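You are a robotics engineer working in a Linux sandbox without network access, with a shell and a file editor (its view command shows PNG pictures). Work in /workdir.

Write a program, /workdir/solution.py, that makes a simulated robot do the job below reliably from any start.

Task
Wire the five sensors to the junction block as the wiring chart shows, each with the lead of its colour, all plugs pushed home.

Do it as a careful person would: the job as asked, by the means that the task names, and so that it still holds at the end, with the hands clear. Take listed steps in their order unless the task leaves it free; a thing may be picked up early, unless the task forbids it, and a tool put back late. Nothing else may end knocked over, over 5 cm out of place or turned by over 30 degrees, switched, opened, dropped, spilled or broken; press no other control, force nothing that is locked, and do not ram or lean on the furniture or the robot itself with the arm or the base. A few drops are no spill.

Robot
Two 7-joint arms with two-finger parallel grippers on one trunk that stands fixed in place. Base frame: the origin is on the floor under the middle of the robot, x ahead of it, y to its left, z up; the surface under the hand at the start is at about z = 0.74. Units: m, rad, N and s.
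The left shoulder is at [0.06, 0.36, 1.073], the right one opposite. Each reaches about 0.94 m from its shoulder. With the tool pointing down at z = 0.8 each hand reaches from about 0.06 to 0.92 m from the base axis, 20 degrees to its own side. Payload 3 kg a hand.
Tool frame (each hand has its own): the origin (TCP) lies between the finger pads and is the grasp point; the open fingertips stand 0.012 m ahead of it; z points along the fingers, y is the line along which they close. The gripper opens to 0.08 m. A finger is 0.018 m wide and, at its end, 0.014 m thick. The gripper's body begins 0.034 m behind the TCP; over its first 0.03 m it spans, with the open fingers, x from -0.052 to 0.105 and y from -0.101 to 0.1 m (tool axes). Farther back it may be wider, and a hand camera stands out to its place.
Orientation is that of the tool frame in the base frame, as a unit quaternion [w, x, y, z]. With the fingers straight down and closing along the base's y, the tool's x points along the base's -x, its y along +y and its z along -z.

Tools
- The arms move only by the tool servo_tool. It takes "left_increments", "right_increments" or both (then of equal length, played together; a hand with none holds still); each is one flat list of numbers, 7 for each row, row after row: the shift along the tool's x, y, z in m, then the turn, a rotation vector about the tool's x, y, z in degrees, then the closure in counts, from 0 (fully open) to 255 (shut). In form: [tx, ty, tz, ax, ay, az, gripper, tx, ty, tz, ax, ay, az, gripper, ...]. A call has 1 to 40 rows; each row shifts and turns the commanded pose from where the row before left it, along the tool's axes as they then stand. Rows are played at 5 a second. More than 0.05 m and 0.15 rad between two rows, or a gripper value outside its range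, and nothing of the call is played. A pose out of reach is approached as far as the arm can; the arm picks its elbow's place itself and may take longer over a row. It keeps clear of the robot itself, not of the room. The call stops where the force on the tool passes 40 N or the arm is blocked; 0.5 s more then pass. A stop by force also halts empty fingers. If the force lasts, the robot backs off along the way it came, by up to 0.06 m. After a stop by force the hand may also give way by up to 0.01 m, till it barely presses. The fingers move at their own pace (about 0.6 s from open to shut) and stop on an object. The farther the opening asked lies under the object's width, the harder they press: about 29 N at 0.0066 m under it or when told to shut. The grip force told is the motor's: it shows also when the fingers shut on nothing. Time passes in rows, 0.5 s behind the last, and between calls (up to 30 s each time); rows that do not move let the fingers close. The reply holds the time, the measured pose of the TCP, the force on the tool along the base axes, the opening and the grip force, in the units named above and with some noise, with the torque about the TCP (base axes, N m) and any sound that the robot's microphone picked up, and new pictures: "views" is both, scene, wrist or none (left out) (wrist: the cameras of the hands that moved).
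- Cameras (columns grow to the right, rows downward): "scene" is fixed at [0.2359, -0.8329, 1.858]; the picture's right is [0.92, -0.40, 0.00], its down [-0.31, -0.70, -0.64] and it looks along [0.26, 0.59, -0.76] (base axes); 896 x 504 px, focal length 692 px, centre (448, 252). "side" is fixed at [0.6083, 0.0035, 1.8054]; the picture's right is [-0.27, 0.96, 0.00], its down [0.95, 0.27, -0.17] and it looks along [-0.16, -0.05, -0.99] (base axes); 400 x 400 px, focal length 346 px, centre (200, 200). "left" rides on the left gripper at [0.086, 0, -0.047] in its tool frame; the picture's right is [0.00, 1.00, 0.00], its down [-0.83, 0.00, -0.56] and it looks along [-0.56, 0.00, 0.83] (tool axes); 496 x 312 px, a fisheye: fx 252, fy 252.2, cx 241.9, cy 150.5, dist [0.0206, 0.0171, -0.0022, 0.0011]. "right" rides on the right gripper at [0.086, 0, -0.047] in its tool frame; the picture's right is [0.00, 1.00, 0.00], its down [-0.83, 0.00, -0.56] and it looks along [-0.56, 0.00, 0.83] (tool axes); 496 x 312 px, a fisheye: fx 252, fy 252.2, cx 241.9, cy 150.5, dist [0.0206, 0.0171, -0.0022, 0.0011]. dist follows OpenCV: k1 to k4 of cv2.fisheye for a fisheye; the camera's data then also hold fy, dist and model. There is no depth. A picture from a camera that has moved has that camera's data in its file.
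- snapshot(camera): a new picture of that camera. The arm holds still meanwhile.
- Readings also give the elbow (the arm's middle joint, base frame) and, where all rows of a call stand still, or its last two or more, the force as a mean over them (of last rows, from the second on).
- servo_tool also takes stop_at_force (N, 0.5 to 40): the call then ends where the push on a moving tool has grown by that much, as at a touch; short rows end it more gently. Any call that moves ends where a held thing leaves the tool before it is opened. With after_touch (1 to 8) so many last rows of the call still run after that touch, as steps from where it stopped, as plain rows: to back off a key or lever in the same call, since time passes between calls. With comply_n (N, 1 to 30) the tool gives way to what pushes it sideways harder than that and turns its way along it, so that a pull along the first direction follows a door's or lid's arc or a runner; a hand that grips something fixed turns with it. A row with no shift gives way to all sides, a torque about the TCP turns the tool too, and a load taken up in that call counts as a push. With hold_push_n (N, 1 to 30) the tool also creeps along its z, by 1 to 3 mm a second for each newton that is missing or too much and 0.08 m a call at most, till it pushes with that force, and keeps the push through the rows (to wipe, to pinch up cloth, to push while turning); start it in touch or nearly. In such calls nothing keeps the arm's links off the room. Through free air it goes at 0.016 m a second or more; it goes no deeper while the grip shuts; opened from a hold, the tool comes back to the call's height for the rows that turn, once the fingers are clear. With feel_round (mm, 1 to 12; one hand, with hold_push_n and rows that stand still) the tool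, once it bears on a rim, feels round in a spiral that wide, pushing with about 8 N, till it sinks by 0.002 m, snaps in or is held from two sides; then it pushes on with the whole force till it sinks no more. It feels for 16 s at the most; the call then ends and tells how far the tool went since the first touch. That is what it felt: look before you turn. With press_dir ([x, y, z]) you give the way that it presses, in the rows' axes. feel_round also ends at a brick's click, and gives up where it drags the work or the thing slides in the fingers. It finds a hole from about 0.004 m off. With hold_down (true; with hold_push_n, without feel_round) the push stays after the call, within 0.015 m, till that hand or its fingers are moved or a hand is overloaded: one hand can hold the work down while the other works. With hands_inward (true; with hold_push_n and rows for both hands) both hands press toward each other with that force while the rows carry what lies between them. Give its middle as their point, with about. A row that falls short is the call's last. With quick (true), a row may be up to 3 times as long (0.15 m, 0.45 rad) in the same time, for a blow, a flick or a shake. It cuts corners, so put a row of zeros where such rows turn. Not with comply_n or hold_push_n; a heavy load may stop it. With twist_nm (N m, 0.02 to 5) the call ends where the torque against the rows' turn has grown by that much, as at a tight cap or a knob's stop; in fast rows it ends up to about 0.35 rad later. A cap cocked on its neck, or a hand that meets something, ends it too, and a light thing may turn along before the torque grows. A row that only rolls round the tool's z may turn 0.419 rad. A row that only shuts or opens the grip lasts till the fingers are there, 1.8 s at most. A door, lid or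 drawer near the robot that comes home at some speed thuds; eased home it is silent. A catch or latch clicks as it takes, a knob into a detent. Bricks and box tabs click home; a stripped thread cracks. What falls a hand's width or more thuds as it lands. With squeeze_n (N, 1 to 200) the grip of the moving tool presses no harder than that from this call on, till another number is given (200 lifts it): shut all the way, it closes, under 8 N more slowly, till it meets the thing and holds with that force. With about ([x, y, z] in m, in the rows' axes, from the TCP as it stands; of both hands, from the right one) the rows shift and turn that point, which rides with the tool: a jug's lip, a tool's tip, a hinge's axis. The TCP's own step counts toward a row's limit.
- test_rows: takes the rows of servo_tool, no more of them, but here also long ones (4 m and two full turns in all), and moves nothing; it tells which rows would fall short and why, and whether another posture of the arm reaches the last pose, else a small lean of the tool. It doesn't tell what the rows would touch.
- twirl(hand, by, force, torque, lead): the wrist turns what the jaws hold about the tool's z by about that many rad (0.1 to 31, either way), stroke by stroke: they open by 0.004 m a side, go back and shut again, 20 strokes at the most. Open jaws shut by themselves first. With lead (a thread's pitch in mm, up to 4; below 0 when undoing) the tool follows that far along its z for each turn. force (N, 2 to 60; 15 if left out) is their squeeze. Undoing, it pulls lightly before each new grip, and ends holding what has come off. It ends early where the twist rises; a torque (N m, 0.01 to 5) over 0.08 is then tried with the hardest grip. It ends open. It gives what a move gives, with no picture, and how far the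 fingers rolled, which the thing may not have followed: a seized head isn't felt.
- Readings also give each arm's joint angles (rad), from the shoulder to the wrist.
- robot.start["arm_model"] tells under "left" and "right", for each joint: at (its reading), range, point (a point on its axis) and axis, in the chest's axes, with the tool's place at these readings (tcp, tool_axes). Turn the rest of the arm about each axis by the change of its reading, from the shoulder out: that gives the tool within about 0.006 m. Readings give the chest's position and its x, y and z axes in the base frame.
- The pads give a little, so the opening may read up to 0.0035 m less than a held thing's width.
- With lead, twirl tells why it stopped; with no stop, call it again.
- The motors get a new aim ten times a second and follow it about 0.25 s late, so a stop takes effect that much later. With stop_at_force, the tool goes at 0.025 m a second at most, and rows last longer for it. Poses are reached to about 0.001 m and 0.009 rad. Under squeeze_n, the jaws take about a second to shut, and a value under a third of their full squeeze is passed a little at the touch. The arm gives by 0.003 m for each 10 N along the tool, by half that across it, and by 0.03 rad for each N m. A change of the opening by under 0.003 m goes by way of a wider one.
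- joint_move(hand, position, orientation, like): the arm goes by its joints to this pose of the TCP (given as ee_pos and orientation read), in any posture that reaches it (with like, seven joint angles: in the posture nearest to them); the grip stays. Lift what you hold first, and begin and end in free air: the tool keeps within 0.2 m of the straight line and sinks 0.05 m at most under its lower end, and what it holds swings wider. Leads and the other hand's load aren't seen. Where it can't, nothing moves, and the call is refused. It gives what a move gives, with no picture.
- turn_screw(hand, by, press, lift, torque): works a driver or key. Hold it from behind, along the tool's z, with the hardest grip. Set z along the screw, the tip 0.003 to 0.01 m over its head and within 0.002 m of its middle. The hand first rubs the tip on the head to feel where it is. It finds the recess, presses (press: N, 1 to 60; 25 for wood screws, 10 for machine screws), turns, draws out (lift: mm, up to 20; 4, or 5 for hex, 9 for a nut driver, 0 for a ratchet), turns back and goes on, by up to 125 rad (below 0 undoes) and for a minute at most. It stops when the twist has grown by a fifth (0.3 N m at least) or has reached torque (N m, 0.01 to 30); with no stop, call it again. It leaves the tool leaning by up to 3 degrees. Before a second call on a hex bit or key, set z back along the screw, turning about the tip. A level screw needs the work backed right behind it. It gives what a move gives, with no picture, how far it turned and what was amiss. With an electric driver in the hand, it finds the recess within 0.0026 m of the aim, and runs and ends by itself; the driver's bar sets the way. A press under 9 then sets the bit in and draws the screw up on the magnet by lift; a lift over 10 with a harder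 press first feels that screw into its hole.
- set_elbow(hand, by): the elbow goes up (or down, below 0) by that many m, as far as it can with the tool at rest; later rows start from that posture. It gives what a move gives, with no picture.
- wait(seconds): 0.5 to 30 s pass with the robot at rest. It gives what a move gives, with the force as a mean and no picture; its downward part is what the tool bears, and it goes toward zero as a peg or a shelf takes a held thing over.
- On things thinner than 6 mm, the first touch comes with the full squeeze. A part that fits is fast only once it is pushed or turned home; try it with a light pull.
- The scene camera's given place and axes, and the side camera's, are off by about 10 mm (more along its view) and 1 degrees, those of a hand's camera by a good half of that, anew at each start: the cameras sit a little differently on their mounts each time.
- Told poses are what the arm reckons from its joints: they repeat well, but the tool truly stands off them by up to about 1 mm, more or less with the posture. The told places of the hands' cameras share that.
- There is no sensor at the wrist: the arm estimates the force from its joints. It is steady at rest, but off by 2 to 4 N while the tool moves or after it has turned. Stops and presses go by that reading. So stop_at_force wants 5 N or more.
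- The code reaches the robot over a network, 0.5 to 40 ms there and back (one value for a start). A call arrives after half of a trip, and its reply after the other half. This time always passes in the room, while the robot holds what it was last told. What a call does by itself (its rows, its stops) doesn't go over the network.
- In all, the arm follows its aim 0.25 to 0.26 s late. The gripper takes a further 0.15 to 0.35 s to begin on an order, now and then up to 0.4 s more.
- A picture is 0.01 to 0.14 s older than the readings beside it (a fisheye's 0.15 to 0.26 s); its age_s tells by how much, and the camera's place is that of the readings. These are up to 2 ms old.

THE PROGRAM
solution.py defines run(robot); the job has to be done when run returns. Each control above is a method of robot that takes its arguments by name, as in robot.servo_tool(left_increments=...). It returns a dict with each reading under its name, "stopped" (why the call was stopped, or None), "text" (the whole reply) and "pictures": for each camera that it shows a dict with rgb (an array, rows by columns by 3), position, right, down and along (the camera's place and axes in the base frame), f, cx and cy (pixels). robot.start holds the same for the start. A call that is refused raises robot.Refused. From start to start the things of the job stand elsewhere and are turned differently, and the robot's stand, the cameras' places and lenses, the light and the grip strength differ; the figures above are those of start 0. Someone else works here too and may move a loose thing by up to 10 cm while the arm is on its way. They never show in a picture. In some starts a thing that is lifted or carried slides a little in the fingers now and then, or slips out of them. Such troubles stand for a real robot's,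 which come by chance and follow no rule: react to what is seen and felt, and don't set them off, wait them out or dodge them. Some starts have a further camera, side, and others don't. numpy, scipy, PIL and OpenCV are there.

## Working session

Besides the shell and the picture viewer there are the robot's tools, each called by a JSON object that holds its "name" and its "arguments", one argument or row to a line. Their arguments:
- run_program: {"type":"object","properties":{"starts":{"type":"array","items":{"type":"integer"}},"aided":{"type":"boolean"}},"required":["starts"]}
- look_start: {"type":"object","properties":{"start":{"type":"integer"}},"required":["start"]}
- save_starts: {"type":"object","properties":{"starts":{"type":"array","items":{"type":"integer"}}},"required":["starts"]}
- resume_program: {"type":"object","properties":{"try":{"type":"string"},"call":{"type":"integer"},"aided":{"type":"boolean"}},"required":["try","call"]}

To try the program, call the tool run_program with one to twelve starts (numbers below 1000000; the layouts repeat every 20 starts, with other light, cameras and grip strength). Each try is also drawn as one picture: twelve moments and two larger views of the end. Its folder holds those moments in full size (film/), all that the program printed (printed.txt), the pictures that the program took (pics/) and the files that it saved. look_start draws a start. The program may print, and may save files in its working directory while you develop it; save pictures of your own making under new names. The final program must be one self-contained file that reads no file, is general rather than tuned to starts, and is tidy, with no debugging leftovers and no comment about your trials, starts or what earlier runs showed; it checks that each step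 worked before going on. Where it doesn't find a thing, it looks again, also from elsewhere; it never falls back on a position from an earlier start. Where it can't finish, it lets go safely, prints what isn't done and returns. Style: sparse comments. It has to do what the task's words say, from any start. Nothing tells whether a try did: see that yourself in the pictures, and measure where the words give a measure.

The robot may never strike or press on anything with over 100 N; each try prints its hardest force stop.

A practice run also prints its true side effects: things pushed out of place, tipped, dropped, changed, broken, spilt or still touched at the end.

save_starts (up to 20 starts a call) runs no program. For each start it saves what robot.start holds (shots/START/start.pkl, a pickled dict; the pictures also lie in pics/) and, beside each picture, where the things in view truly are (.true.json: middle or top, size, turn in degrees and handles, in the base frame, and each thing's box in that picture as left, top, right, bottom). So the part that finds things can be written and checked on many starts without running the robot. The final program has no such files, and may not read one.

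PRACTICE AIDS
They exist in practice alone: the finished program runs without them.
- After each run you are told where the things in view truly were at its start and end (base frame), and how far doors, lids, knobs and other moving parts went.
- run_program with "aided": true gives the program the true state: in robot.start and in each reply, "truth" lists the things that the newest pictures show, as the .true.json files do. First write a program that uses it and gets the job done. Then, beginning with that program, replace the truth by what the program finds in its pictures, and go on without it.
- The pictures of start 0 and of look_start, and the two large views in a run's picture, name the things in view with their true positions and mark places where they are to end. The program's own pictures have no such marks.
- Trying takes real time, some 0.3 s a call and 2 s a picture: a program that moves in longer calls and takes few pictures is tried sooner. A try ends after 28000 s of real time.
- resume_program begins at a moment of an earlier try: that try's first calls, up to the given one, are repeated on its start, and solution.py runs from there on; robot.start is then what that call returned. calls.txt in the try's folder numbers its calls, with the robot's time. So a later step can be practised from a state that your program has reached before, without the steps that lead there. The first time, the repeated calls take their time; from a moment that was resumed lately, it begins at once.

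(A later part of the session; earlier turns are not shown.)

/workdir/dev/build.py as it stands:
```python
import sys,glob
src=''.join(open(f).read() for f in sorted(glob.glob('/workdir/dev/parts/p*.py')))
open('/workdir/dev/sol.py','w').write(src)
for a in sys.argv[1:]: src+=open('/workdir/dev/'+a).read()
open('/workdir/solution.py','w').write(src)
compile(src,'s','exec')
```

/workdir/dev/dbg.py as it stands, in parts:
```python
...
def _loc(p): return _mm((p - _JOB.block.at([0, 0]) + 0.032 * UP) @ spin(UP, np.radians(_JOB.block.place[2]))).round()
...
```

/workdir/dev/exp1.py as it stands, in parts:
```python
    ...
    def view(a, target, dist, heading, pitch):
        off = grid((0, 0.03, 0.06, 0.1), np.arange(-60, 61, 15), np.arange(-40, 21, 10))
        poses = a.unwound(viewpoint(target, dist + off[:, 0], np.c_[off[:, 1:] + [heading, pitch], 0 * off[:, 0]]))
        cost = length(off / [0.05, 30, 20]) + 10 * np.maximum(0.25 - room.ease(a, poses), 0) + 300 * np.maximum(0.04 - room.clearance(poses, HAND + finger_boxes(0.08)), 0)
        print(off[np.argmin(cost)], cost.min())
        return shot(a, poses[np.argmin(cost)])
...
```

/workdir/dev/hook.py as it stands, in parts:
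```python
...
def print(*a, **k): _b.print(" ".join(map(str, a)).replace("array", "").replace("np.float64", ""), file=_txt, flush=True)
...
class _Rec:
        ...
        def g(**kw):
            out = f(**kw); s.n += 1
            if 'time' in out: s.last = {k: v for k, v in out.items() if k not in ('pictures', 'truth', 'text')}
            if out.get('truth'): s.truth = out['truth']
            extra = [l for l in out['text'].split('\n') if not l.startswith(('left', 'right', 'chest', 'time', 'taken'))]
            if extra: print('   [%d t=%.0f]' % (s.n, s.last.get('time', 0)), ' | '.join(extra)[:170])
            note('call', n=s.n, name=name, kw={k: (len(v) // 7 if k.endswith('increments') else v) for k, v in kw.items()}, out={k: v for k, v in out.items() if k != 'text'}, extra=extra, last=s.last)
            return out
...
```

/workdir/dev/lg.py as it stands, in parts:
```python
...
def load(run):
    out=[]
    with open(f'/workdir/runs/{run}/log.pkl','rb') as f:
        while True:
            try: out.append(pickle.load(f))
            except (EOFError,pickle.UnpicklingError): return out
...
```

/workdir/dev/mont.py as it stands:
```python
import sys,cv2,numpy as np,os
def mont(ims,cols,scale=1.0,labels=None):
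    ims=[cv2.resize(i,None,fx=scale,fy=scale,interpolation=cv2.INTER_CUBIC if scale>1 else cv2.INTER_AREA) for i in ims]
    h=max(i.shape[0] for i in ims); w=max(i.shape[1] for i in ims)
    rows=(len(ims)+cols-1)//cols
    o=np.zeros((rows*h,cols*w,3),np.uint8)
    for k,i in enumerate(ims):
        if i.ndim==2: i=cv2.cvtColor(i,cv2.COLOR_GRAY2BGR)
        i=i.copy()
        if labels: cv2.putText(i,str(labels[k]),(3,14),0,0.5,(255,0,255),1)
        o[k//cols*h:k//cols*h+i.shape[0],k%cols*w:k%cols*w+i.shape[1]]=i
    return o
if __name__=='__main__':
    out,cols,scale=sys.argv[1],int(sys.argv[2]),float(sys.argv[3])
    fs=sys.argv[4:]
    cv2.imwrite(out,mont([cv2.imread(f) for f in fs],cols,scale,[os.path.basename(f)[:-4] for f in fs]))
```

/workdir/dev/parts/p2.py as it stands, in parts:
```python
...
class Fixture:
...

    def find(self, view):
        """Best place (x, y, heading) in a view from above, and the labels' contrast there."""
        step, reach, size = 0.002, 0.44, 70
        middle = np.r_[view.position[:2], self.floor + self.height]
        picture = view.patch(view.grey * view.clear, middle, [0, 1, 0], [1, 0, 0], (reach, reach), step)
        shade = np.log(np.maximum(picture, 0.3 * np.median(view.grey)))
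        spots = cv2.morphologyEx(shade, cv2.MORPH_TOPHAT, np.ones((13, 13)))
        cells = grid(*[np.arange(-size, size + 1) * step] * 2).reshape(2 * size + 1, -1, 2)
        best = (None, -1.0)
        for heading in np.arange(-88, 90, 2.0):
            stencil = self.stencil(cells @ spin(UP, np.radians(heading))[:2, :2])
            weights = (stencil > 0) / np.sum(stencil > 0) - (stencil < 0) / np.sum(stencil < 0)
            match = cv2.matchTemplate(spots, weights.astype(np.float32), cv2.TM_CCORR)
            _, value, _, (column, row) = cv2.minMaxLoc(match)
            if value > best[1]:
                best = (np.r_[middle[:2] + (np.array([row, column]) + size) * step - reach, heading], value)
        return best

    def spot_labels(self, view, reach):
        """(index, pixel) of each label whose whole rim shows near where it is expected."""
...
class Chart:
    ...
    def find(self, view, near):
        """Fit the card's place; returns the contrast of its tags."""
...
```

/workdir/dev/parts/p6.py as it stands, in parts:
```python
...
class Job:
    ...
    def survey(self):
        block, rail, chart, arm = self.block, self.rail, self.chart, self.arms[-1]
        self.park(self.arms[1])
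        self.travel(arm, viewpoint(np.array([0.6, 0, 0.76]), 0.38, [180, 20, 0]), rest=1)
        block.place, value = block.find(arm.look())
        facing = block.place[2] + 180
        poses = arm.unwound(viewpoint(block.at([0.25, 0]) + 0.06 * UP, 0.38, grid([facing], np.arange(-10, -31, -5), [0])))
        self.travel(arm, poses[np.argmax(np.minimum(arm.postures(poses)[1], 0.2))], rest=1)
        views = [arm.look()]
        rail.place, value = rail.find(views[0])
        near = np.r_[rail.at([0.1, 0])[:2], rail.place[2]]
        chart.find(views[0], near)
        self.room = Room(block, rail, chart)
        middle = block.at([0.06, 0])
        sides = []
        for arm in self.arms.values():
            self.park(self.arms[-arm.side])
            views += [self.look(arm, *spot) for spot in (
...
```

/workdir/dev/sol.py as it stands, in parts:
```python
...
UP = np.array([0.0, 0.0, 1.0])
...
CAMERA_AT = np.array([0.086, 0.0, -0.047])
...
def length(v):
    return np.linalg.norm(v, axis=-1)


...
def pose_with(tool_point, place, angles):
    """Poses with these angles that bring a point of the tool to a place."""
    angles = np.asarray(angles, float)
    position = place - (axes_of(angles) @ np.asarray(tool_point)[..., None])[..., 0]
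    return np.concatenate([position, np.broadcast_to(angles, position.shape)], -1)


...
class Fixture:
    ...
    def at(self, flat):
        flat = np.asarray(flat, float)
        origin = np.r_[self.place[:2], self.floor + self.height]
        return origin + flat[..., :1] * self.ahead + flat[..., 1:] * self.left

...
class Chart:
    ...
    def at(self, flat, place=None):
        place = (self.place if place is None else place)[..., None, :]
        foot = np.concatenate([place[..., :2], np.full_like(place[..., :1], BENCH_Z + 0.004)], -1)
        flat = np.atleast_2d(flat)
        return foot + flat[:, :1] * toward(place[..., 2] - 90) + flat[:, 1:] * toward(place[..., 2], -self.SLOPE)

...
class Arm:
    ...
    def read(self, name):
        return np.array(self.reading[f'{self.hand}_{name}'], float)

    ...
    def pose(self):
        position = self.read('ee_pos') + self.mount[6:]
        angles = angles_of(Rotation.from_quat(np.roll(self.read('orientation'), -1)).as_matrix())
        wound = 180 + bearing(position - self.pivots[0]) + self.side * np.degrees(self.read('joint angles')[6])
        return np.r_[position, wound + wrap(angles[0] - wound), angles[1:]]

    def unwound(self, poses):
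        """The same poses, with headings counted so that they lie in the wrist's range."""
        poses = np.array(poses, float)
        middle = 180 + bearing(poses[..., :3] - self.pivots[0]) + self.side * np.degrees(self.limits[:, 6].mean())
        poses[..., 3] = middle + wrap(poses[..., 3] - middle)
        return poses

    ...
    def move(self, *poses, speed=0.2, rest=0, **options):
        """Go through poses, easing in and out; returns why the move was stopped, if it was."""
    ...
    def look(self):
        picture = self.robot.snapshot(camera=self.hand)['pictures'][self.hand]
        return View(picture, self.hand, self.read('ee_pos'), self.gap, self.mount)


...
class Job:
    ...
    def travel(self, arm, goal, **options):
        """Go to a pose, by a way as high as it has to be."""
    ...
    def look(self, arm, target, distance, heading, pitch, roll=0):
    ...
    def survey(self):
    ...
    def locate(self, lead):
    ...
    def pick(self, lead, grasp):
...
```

View /workdir/runs/008_start0/film.png

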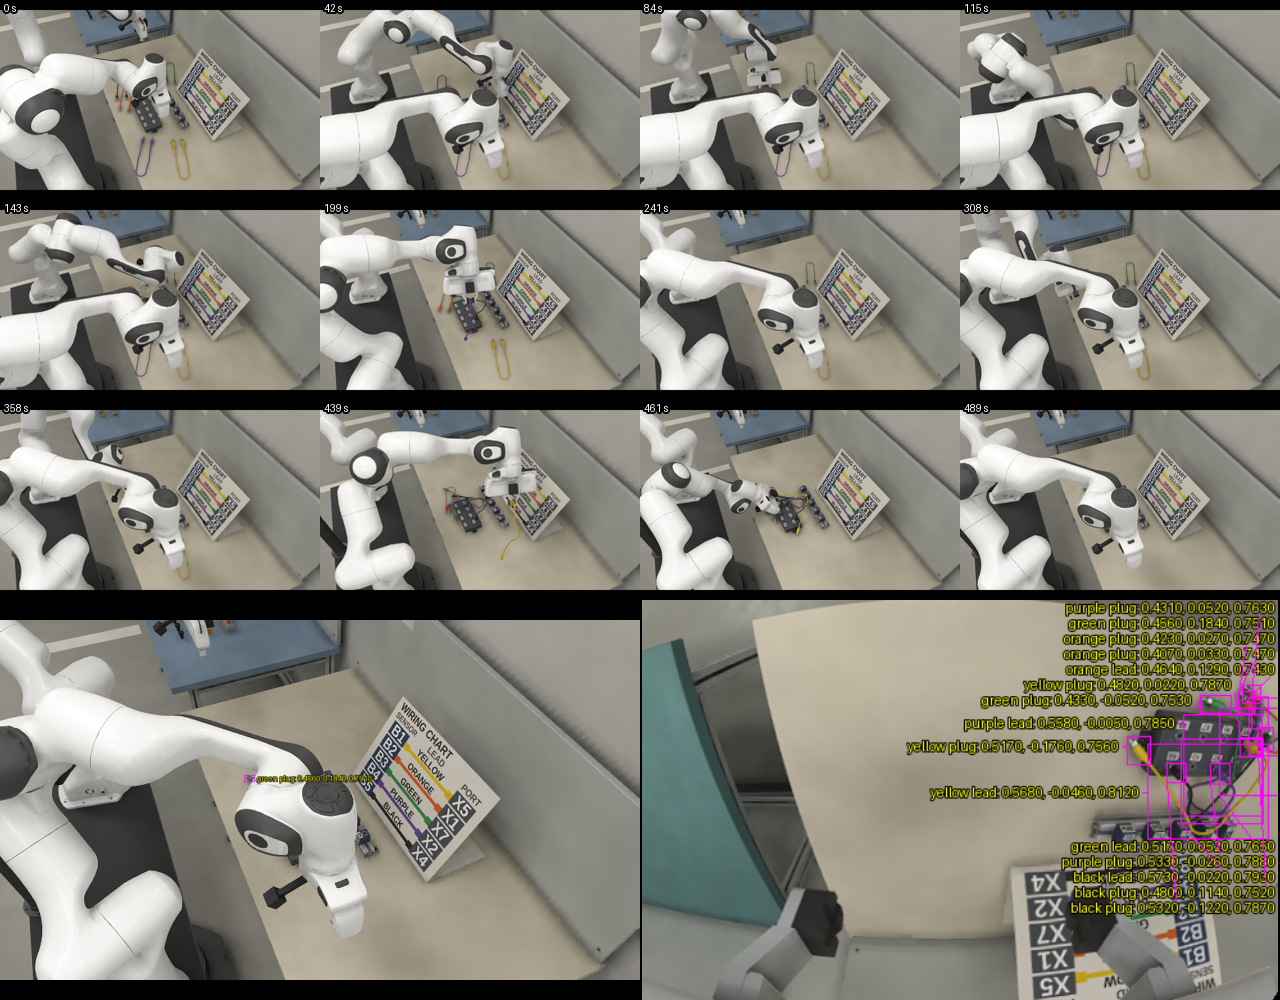

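```bash
cd /workdir/dev && cat > show.py <<'E'
from lg import *
run=sys.argv[1]; log=load(run); want=[int(a) for a in sys.argv[2:]]
S={e['n']:e for e in log if e['kind']=='call' and e['name']=='snapshot'}
if not want: print([(n,e['kw']['camera'][:2]) for n,e in S.items()]); sys.exit()
ims=[];lab=[]
for w in want:
    n=max(k for k in S if k<=w); e=S[n]; c=e['kw']['camera']; im=np.asarray(e['out']['pictures'][c]['rgb'])[:,:,::-1].astype(np.uint8)
    if c=='scene':
        p=e['out']['pictures'][c]; cal=[x for x in log if x['kind']=='cal'][0]; d=np.r_[cal['block'][:2],0.82]-p['position']
        u,v=[int(p['f']*(d@p[k])/(d@p['along'])+p[o]) for k,o in (('right','cx'),('down','cy'))]
        im=cv2.resize(cv2.getRectSubPix(np.ascontiguousarray(im),(372,234),(u,v)),(496,312),interpolation=cv2.INTER_CUBIC)
    if c=='side': im=cv2.resize(im,(312,312))
    ims.append(np.ascontiguousarray(im)); lab.append('%d %s t=%.0f'%(n,c,e['last']['time']))
cv2.imwrite('../v/a.png',mont(ims,min(3,len(ims)) if len(ims)!=4 else 2,1.0 if len(ims)>2 else 1.5,lab))
E
python3 show.py 008_start0; python3 show.py 008_start0 58 69 73 111 114 155
```

```text
[(3, 'ri'), (5, 'ri'), (7, 'ri'), (9, 'ri'), (11, 'ri'), (13, 'ri'), (15, 'ri'), (17, 'ri'), (19, 'ri'), (21, 'ri'), (24, 'le'), (26, 'le'), (28, 'le'), (30, 'le'), (32, 'le'), (34, 'le'), (36, 'le'), (38, 'le'), (40, 'le'), (42, 'le'), (44, 'le'), (46, 'le'), (52, 'sc'), (54, 'sc'), (58, 'ri'), (62, 'sc'), (69, 'le'), (71, 'le'), (73, 'le'), (74, 'sc'), (76, 'le'), (78, 'le'), (80, 'le'), (81, 'sc'), (83, 'le'), (85, 'le'), (87, 'le'), (88, 'sc'), (91, 'ri'), (94, 'ri'), (97, 'ri'), (99, 'ri'), (105, 'sc'), (107, 'sc'), (111, 'le'), (115, 'sc'), (123, 'le'), (125, 'le'), (127, 'le'), (128, 'sc'), (133, 'le'), (135, 'le'), (137, 'le'), (138, 'sc'),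 (143, 'le'), (145, 'le'), (147, 'le'), (148, 'sc'), (153, 'le'), (155, 'le'), (157, 'le'), (158, 'sc'), (163, 'le'), (165, 'le'), (167, 'le'), (168, 'sc'), (173, 'le'), (175, 'sc'), (180, 'le'), (182, 'le'), (184, 'le'), (186, 'le'), (192, 'sc'), (194, 'sc'), (198, 'ri'), (201, 'sc'), (208, 'le'), (210, 'le'), (212, 'le'), (213, 'sc'), (218, 'le'), (220, 'le'), (222, 'le'), (223, 'sc'), (228, 'ri'), (230, 'ri'), (232, 'ri'), (234, 'ri'), (240, 'sc'), (244, 'ri'), (246, 'ri'), (248, 'ri'), (250, 'ri'), (256, 'sc'), (258, 'sc'), (262, 'le'), (266, 'sc'), (273, 'ri'), (275, 'ri'), (277, 'ri'), (278, 'sc'), (280, 'ri'), (282, 'ri'), (284, 'ri'), (285, 'sc')]
```

View /workdir/v/a.png

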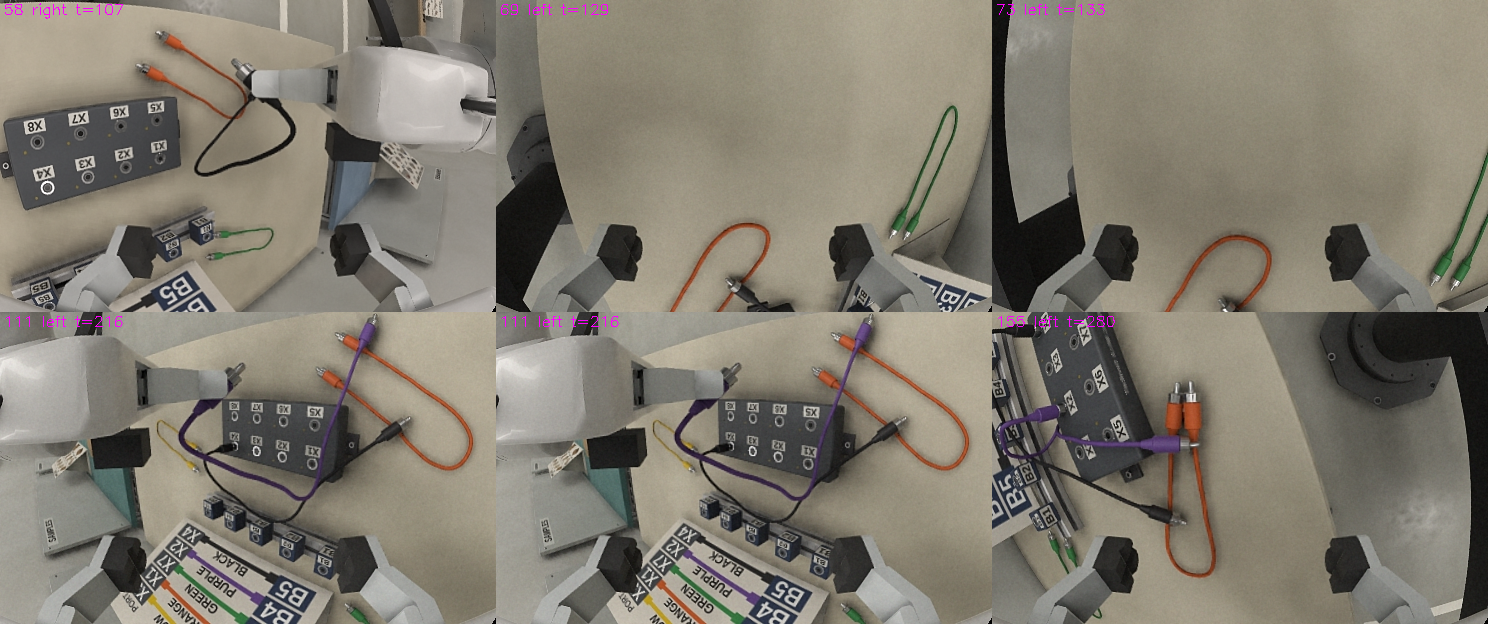

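```bash
cd /workdir/dev && cat > exp2.py <<'E'
def run(robot):
    j = Job(robot); j.survey()
    lead = j.leads[3]; g = j.locate(lead); j.pick(lead, g); arm = g.arm; L = j.arms[1]; b = j.block; f = j.room.floor
    j.travel(L, pose_with(CAMERA_AT, b.at([0.05, 0.2]) + 0.28 * UP, [180, 30, 45]))
    def P(x, y, z, h, p): return arm.unwound(np.r_[b.at([x, y])[:2], f + z, h, p, 0])
    def rep(s):
        L.look(); T = [x for x in REC.truth if x['name'] == 'purple plug']
        print('   ', s, _loc(arm.pose[:3]), *[(_loc(np.array(x['centre'])), x['tilt']) for x in T if length(x['centre'] - arm.pose[:3]) > 0.03])
    for name, h, p, way in (
        ('A down then in, upright', 180, -43, [(-0.03, -0.33, 0.14), (-0.05, -0.15, 0.1)]),
        ('B diagonal, level', 90, 45, [(-0.03, -0.30, 0.3), (-0.03, -0.2, 0.16), (-0.03, -0.1, 0.1)]),
        ('C diagonal, upright', 180, -43, [(-0.05, -0.33, 0.27), (-0.05, -0.25, 0.16), (-0.05, -0.15, 0.1)]),
        ('D diagonal, 135', 135, 0, [(-0.03, -0.31, 0.29), (-0.03, -0.22, 0.16), (-0.03, -0.1, 0.1)])):
        print(name)
        arm.move(P(-0.05, -0.25, 0.42, h, p), P(way[0][0], -0.33, 0.42, h, p), speed=0.12); rep('hang')
        robot.wait(seconds=0.5); rep('hang')
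        for w in way:
            arm.move(P(*w, h, p), speed=0.1); rep('way')
        arm.move(P(0.017, 0.024, 0.09, 180, -43), speed=0.08); rep('hover')
E
python3 build.py exp2.py hook.py dbg.py
```

```text
(no output)
```

{"name": "run_program", "arguments": {
  "starts": [0],
  "aided": true
}}

```text
start 0: the program crashed; ended at 83 s after 44 calls; force stops 0; side effects: none; picture: runs/009_start0/film.png
truly, at the start (base frame, m): yellow lead middle [0.555, -0.387, 0.743]; yellow plug middle [0.563, -0.273, 0.747], turned 161.0 degrees; yellow plug middle [0.609, -0.286, 0.747], turned -14.0 degrees; orange lead middle [0.451, 0.145, 0.743]; orange plug middle [0.38, 0.063, 0.747], turned 156.0 degrees; orange plug middle [0.422, 0.03, 0.747], turned 151.0 degrees; green lead middle [0.785, 0.236, 0.743]; green plug middle [0.719, 0.142, 0.747], turned 153.0 degrees; green plug middle [0.763, 0.123, 0.747], turned 143.0 degrees; purple lead middle [0.385, -0.298, 0.743]; purple plug middle [0.424, -0.191, 0.747], turned 145.0 degrees; purple plug middle [0.465, -0.216, 0.747], turned -30.0 degrees; black lead middle [0.45, 0.242, 0.745]; black plug middle [0.386, 0.146, 0.747], turned 159.0 degrees; black plug middle [0.441, 0.127, 0.747], turned 172.0 degrees; wiring chart middle [0.848, -0.131, 0.873], turned -88.0 degrees
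truly, at the end (base frame, m): yellow lead middle [0.555, -0.387, 0.743]; yellow plug middle [0.563, -0.273, 0.747], turned 161.0 degrees; yellow plug middle [0.609, -0.286, 0.747], turned -14.0 degrees; orange lead middle [0.451, 0.145, 0.743]; orange plug middle [0.38, 0.063, 0.747], turned 156.0 degrees; orange plug middle [0.422, 0.03, 0.747], turned 151.0 degrees; green lead middle [0.785, 0.236, 0.743]; green plug middle [0.719, 0.142, 0.747], turned 153.0 degrees; green plug middle [0.763, 0.123, 0.747], turned 143.0 degrees; purple lead middle [0.385, -0.298, 0.743]; purple plug middle [0.424, -0.191, 0.747], turned 145.0 degrees; purple plug middle [0.465, -0.216, 0.747], turned -30.0 degrees; black lead middle [0.45, 0.242, 0.745]; black plug middle [0.386, 0.146, 0.747], turned 159.0 degrees; black plug middle [0.441, 0.127, 0.747], turned 172.0 degrees
Traceback (most recent call last):
  File "solution.py", line 1230, in run
    _run(REC)
    ~~~~^^^^^
  File "solution.py", line 1184, in run
    lead = j.leads[3]; g = j.locate(lead); j.pick(lead, g); arm = g.arm; L = j.arms[1]; b = j.block; f = j.room.floor
                           ~~~~~~~~^^^^^^
  File "solution.py", line 1050, in locate
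    raise Setback(f'no plug of lead {lead.name} can be reached')
<run_path>.Setback: no plug of lead B1 to X4 can be reached
```

```bash
cd /workdir/dev && tail -n +7 ../runs/009_start0/out.txt | cut -c1-200; python3 show.py 009_start0 | cut -c240-
```

```text
4, 'le')]
```

```bash
cd /workdir/dev && cat ../runs/009_start0/out.txt | cut -c1-220; python3 show.py 009_start0 3 5; cat > t2.py <<'E'
from lg import *
for r in ('008_start0','009_start0'):
    c=[e for e in load(r) if e['kind']=='cal'][0]; print(c['chart'],c['rail'],c['mounts']['right'][:6])
E
python3 t2.py
```

```text
38 t=64 survey [ inf 0.16 0.63 0.45] [ 0.51   -0.0532  0.    ] 0.74 ['B2 to X5', 'B3 to X8', 'B5 to X1', 'B1 to X4', 'B4 to X6'] [([0., 0., 0.]), ([0., 0., 0.])]
44 t=83 == plugs purple [False, False] ('0.53', ([-68., 175.,   7.]), 'dip 2', ([ 18. , 312.6,  -0.3])) ('0.52', ([-123.,  194.,    6.]), 'dip 0', ([-37.3, 331.4,  -0.6]))
44 t=83 grasps left cost 142.4 along -7 gap 30 ang [240. -15.  47.] | left cost 128.8 along -11 gap 30 ang [250.   0.  41.] |
[ 0.7522 -0.135   1.875 ] [ 0.662  -0.05   -0.1008] [-0.0011  0.0003 -0.0071 -0.0028  0.0087  0.0093]
[  0.9303   0.0974 -77.4375] [  0.8088  -0.0217 -84.    ] [0. 0. 0. 0. 0. 0.]
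```

View /workdir/v/a.png

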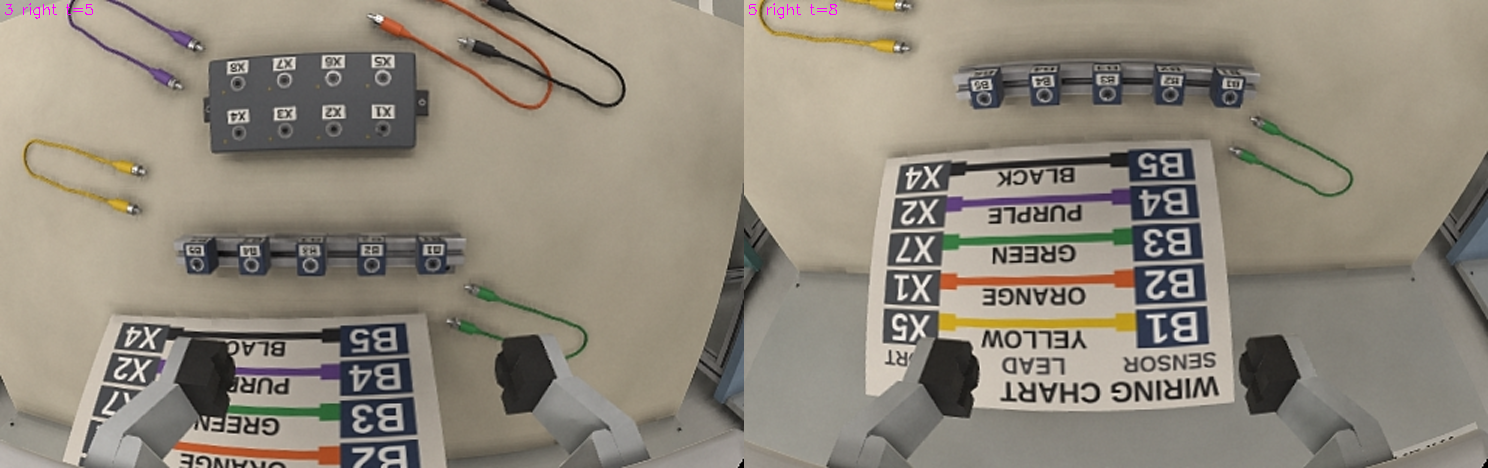

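```bash
cd /workdir/dev && python3 - <<'E'
s=open('parts/p2.py').read()
s=s.replace('''    def find(self, view):
        """Best place (x, y, heading) in a view from above, and the labels' contrast there."""
        step, reach, size = 0.002, 0.44, 70
        middle = np.r_[view.position[:2], self.floor + self.height]
''','''    def find(self, view, near, slack):
        """Look for the place (x, y, heading) in a view from above; returns the labels' contrast there."""
        step, size = 0.002, 70
        reach = slack + size * step
        middle = np.r_[near[:2], self.floor + self.height]
''').replace("for heading in np.arange(-88, 90, 2.0):","for heading in near[2] + np.arange(-30, 31, 2.0):").replace('''heading], value)
        return best
''','''heading], value)
        self.place = best[0]
        return best[1]
''')
open('parts/p2.py','w').write(s)
s=open('parts/p6.py').read()
s=s.replace("block.place, value = block.find(arm.look())","block.find(arm.look(), [0.6, 0, 0], 0.25)").replace("rail.place, value = rail.find(views[0])","rail.find(views[0], np.r_[block.at([0.16, 0])[:2], block.place[2]], 0.08)")
open('parts/p6.py','w').write(s)
E
python3 build.py exp2.py hook.py dbg.py
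```

```text
(no output)
```

{"name": "run_program", "arguments": {
  "starts": [0],
  "aided": true
}}

```text
start 0: the program ran to its end; ended at 187 s after 100 calls; force stops 0; side effects: sw purple lead b is still touched; picture: runs/010_start0/film.png
truly, at the start (base frame, m): yellow lead middle [0.555, -0.387, 0.743]; yellow plug middle [0.563, -0.273, 0.747], turned 161.0 degrees; yellow plug middle [0.609, -0.286, 0.747], turned -14.0 degrees; orange lead middle [0.451, 0.145, 0.743]; orange plug middle [0.38, 0.063, 0.747], turned 156.0 degrees; orange plug middle [0.422, 0.03, 0.747], turned 151.0 degrees; green lead middle [0.785, 0.236, 0.743]; green plug middle [0.719, 0.142, 0.747], turned 153.0 degrees; green plug middle [0.763, 0.123, 0.747], turned 143.0 degrees; purple lead middle [0.385, -0.298, 0.743]; purple plug middle [0.424, -0.191, 0.747], turned 145.0 degrees; purple plug middle [0.465, -0.216, 0.747], turned -30.0 degrees; black lead middle [0.45, 0.242, 0.745]; black plug middle [0.386, 0.146, 0.747], turned 159.0 degrees; black plug middle [0.441, 0.127, 0.747], turned 172.0 degrees; wiring chart middle [0.848, -0.131, 0.873], turned -88.0 degrees
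truly, at the end (base frame, m): yellow lead middle [0.568, -0.389, 0.743]; yellow plug middle [0.565, -0.273, 0.747], turned 140.0 degrees; yellow plug middle [0.609, -0.286, 0.747], turned 155.0 degrees; orange lead middle [0.451, 0.145, 0.743]; orange plug middle [0.38, 0.063, 0.747], turned 156.0 degrees; orange plug middle [0.422, 0.03, 0.747], turned 151.0 degrees; green lead middle [0.785, 0.236, 0.743]; green plug middle [0.719, 0.142, 0.747], turned 153.0 degrees; green plug middle [0.763, 0.123, 0.747], turned 143.0 degrees; purple lead middle [0.449, -0.118, 0.792]; purple plug middle [0.528, -0.026, 0.818], turned -11.0 degrees; black lead middle [0.45, 0.242, 0.745]; black plug middle [0.386, 0.146, 0.747], turned 159.0 degrees; black plug middle [0.441, 0.127, 0.747], turned 172.0 degrees; wiring chart middle [0.848, -0.131, 0.873], turned -88.0 degrees
```

```bash
cd /workdir/dev && tail -n +6 ../runs/010_start0/out.txt | cut -c1-200; python3 show.py 010_start0 | cut -c240-
```

```text
52 t=111 closed 13.0 29.1
A down then in, upright
    hang [ -30. -330.  419.] (([  31., -410.,  129.]), 6)
    hang [ -30. -330.  419.] (([  -8., -360.,  119.]), 7)
    way [ -30. -331.  139.] (([ -76., -363.,   13.]), 62)
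    way [ -51. -151.   99.] (([-210., -322.,  -50.]), 27)
    hover [15. 23. 88.] (([-199., -160.,  -10.]), 62)
B diagonal, level
    hang [ -30. -330.  419.] (([ -40., -370.,   51.]), 2)
    hang [ -30. -330.  419.] (([ -76., -351.,   55.]), 6)
    way [ -30. -300.  299.] (([ -56., -354.,   17.]), 51)
    way [ -31. -200.  158.] (([-223., -254., -129.]), 11)
    way [ -31. -101.   98.] (([-184., -171., -172.]), 2)
    hover [16. 23. 88.] (([-215., -108.,  -52.]), 28)
C diagonal, upright
    hang [ -50. -329.  420.] (([  -6., -396.,  113.]), 4)
    hang [ -50. -329.  420.] (([ -34., -392.,  113.]), 5)
    way [ -51. -330.  270.] (([ -26., -378.,   22.]), 29)
    way [ -50. -250.  159.] (([-215., -318.,  -65.]), 24)
    way [ -51. -150.   99.] (([-216., -312.,  -71.]), 20)
    hover [14. 24. 89.] (([-209., -143.,  -32.]), 42)
D diagonal, 135
    hang [ -31. -329.  420.] (([  -8., -411.,   83.]), 4)
    hang [ -31. -329.  420.] (([ -34., -352.,   81.]), 7)
    way [ -31. -310.  290.] (([ -44., -343.,   18.]), 46)
    way [ -32. -220.  160.] (([-182., -241.,  -97.]), 8)
    way [ -32. -100.  100.] (([-218., -237., -106.]), 10)
    hover [14. 24. 89.] (([-212., -130.,  -40.]), 36)
7, 'ri'), (49, 'ri'), (56, 'le'), (58, 'le'), (60, 'le'), (62, 'le'), (64, 'le'), (66, 'le'), (68, 'le'), (70, 'le'), (72, 'le'), (74, 'le'), (76, 'le'), (78, 'le'), (80, 'le'), (82, 'le'), (84, 'le'), (86, 'le'), (88, 'le'), (90, 'le'), (92, 'le'), (94, 'le'), (96, 'le'), (98, 'le'), (100, 'le')]
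```

```bash
cd /workdir/dev && python3 show.py 010_start0 58 60 62 68 70 72 80 82 84
```

```text
(no output)
```

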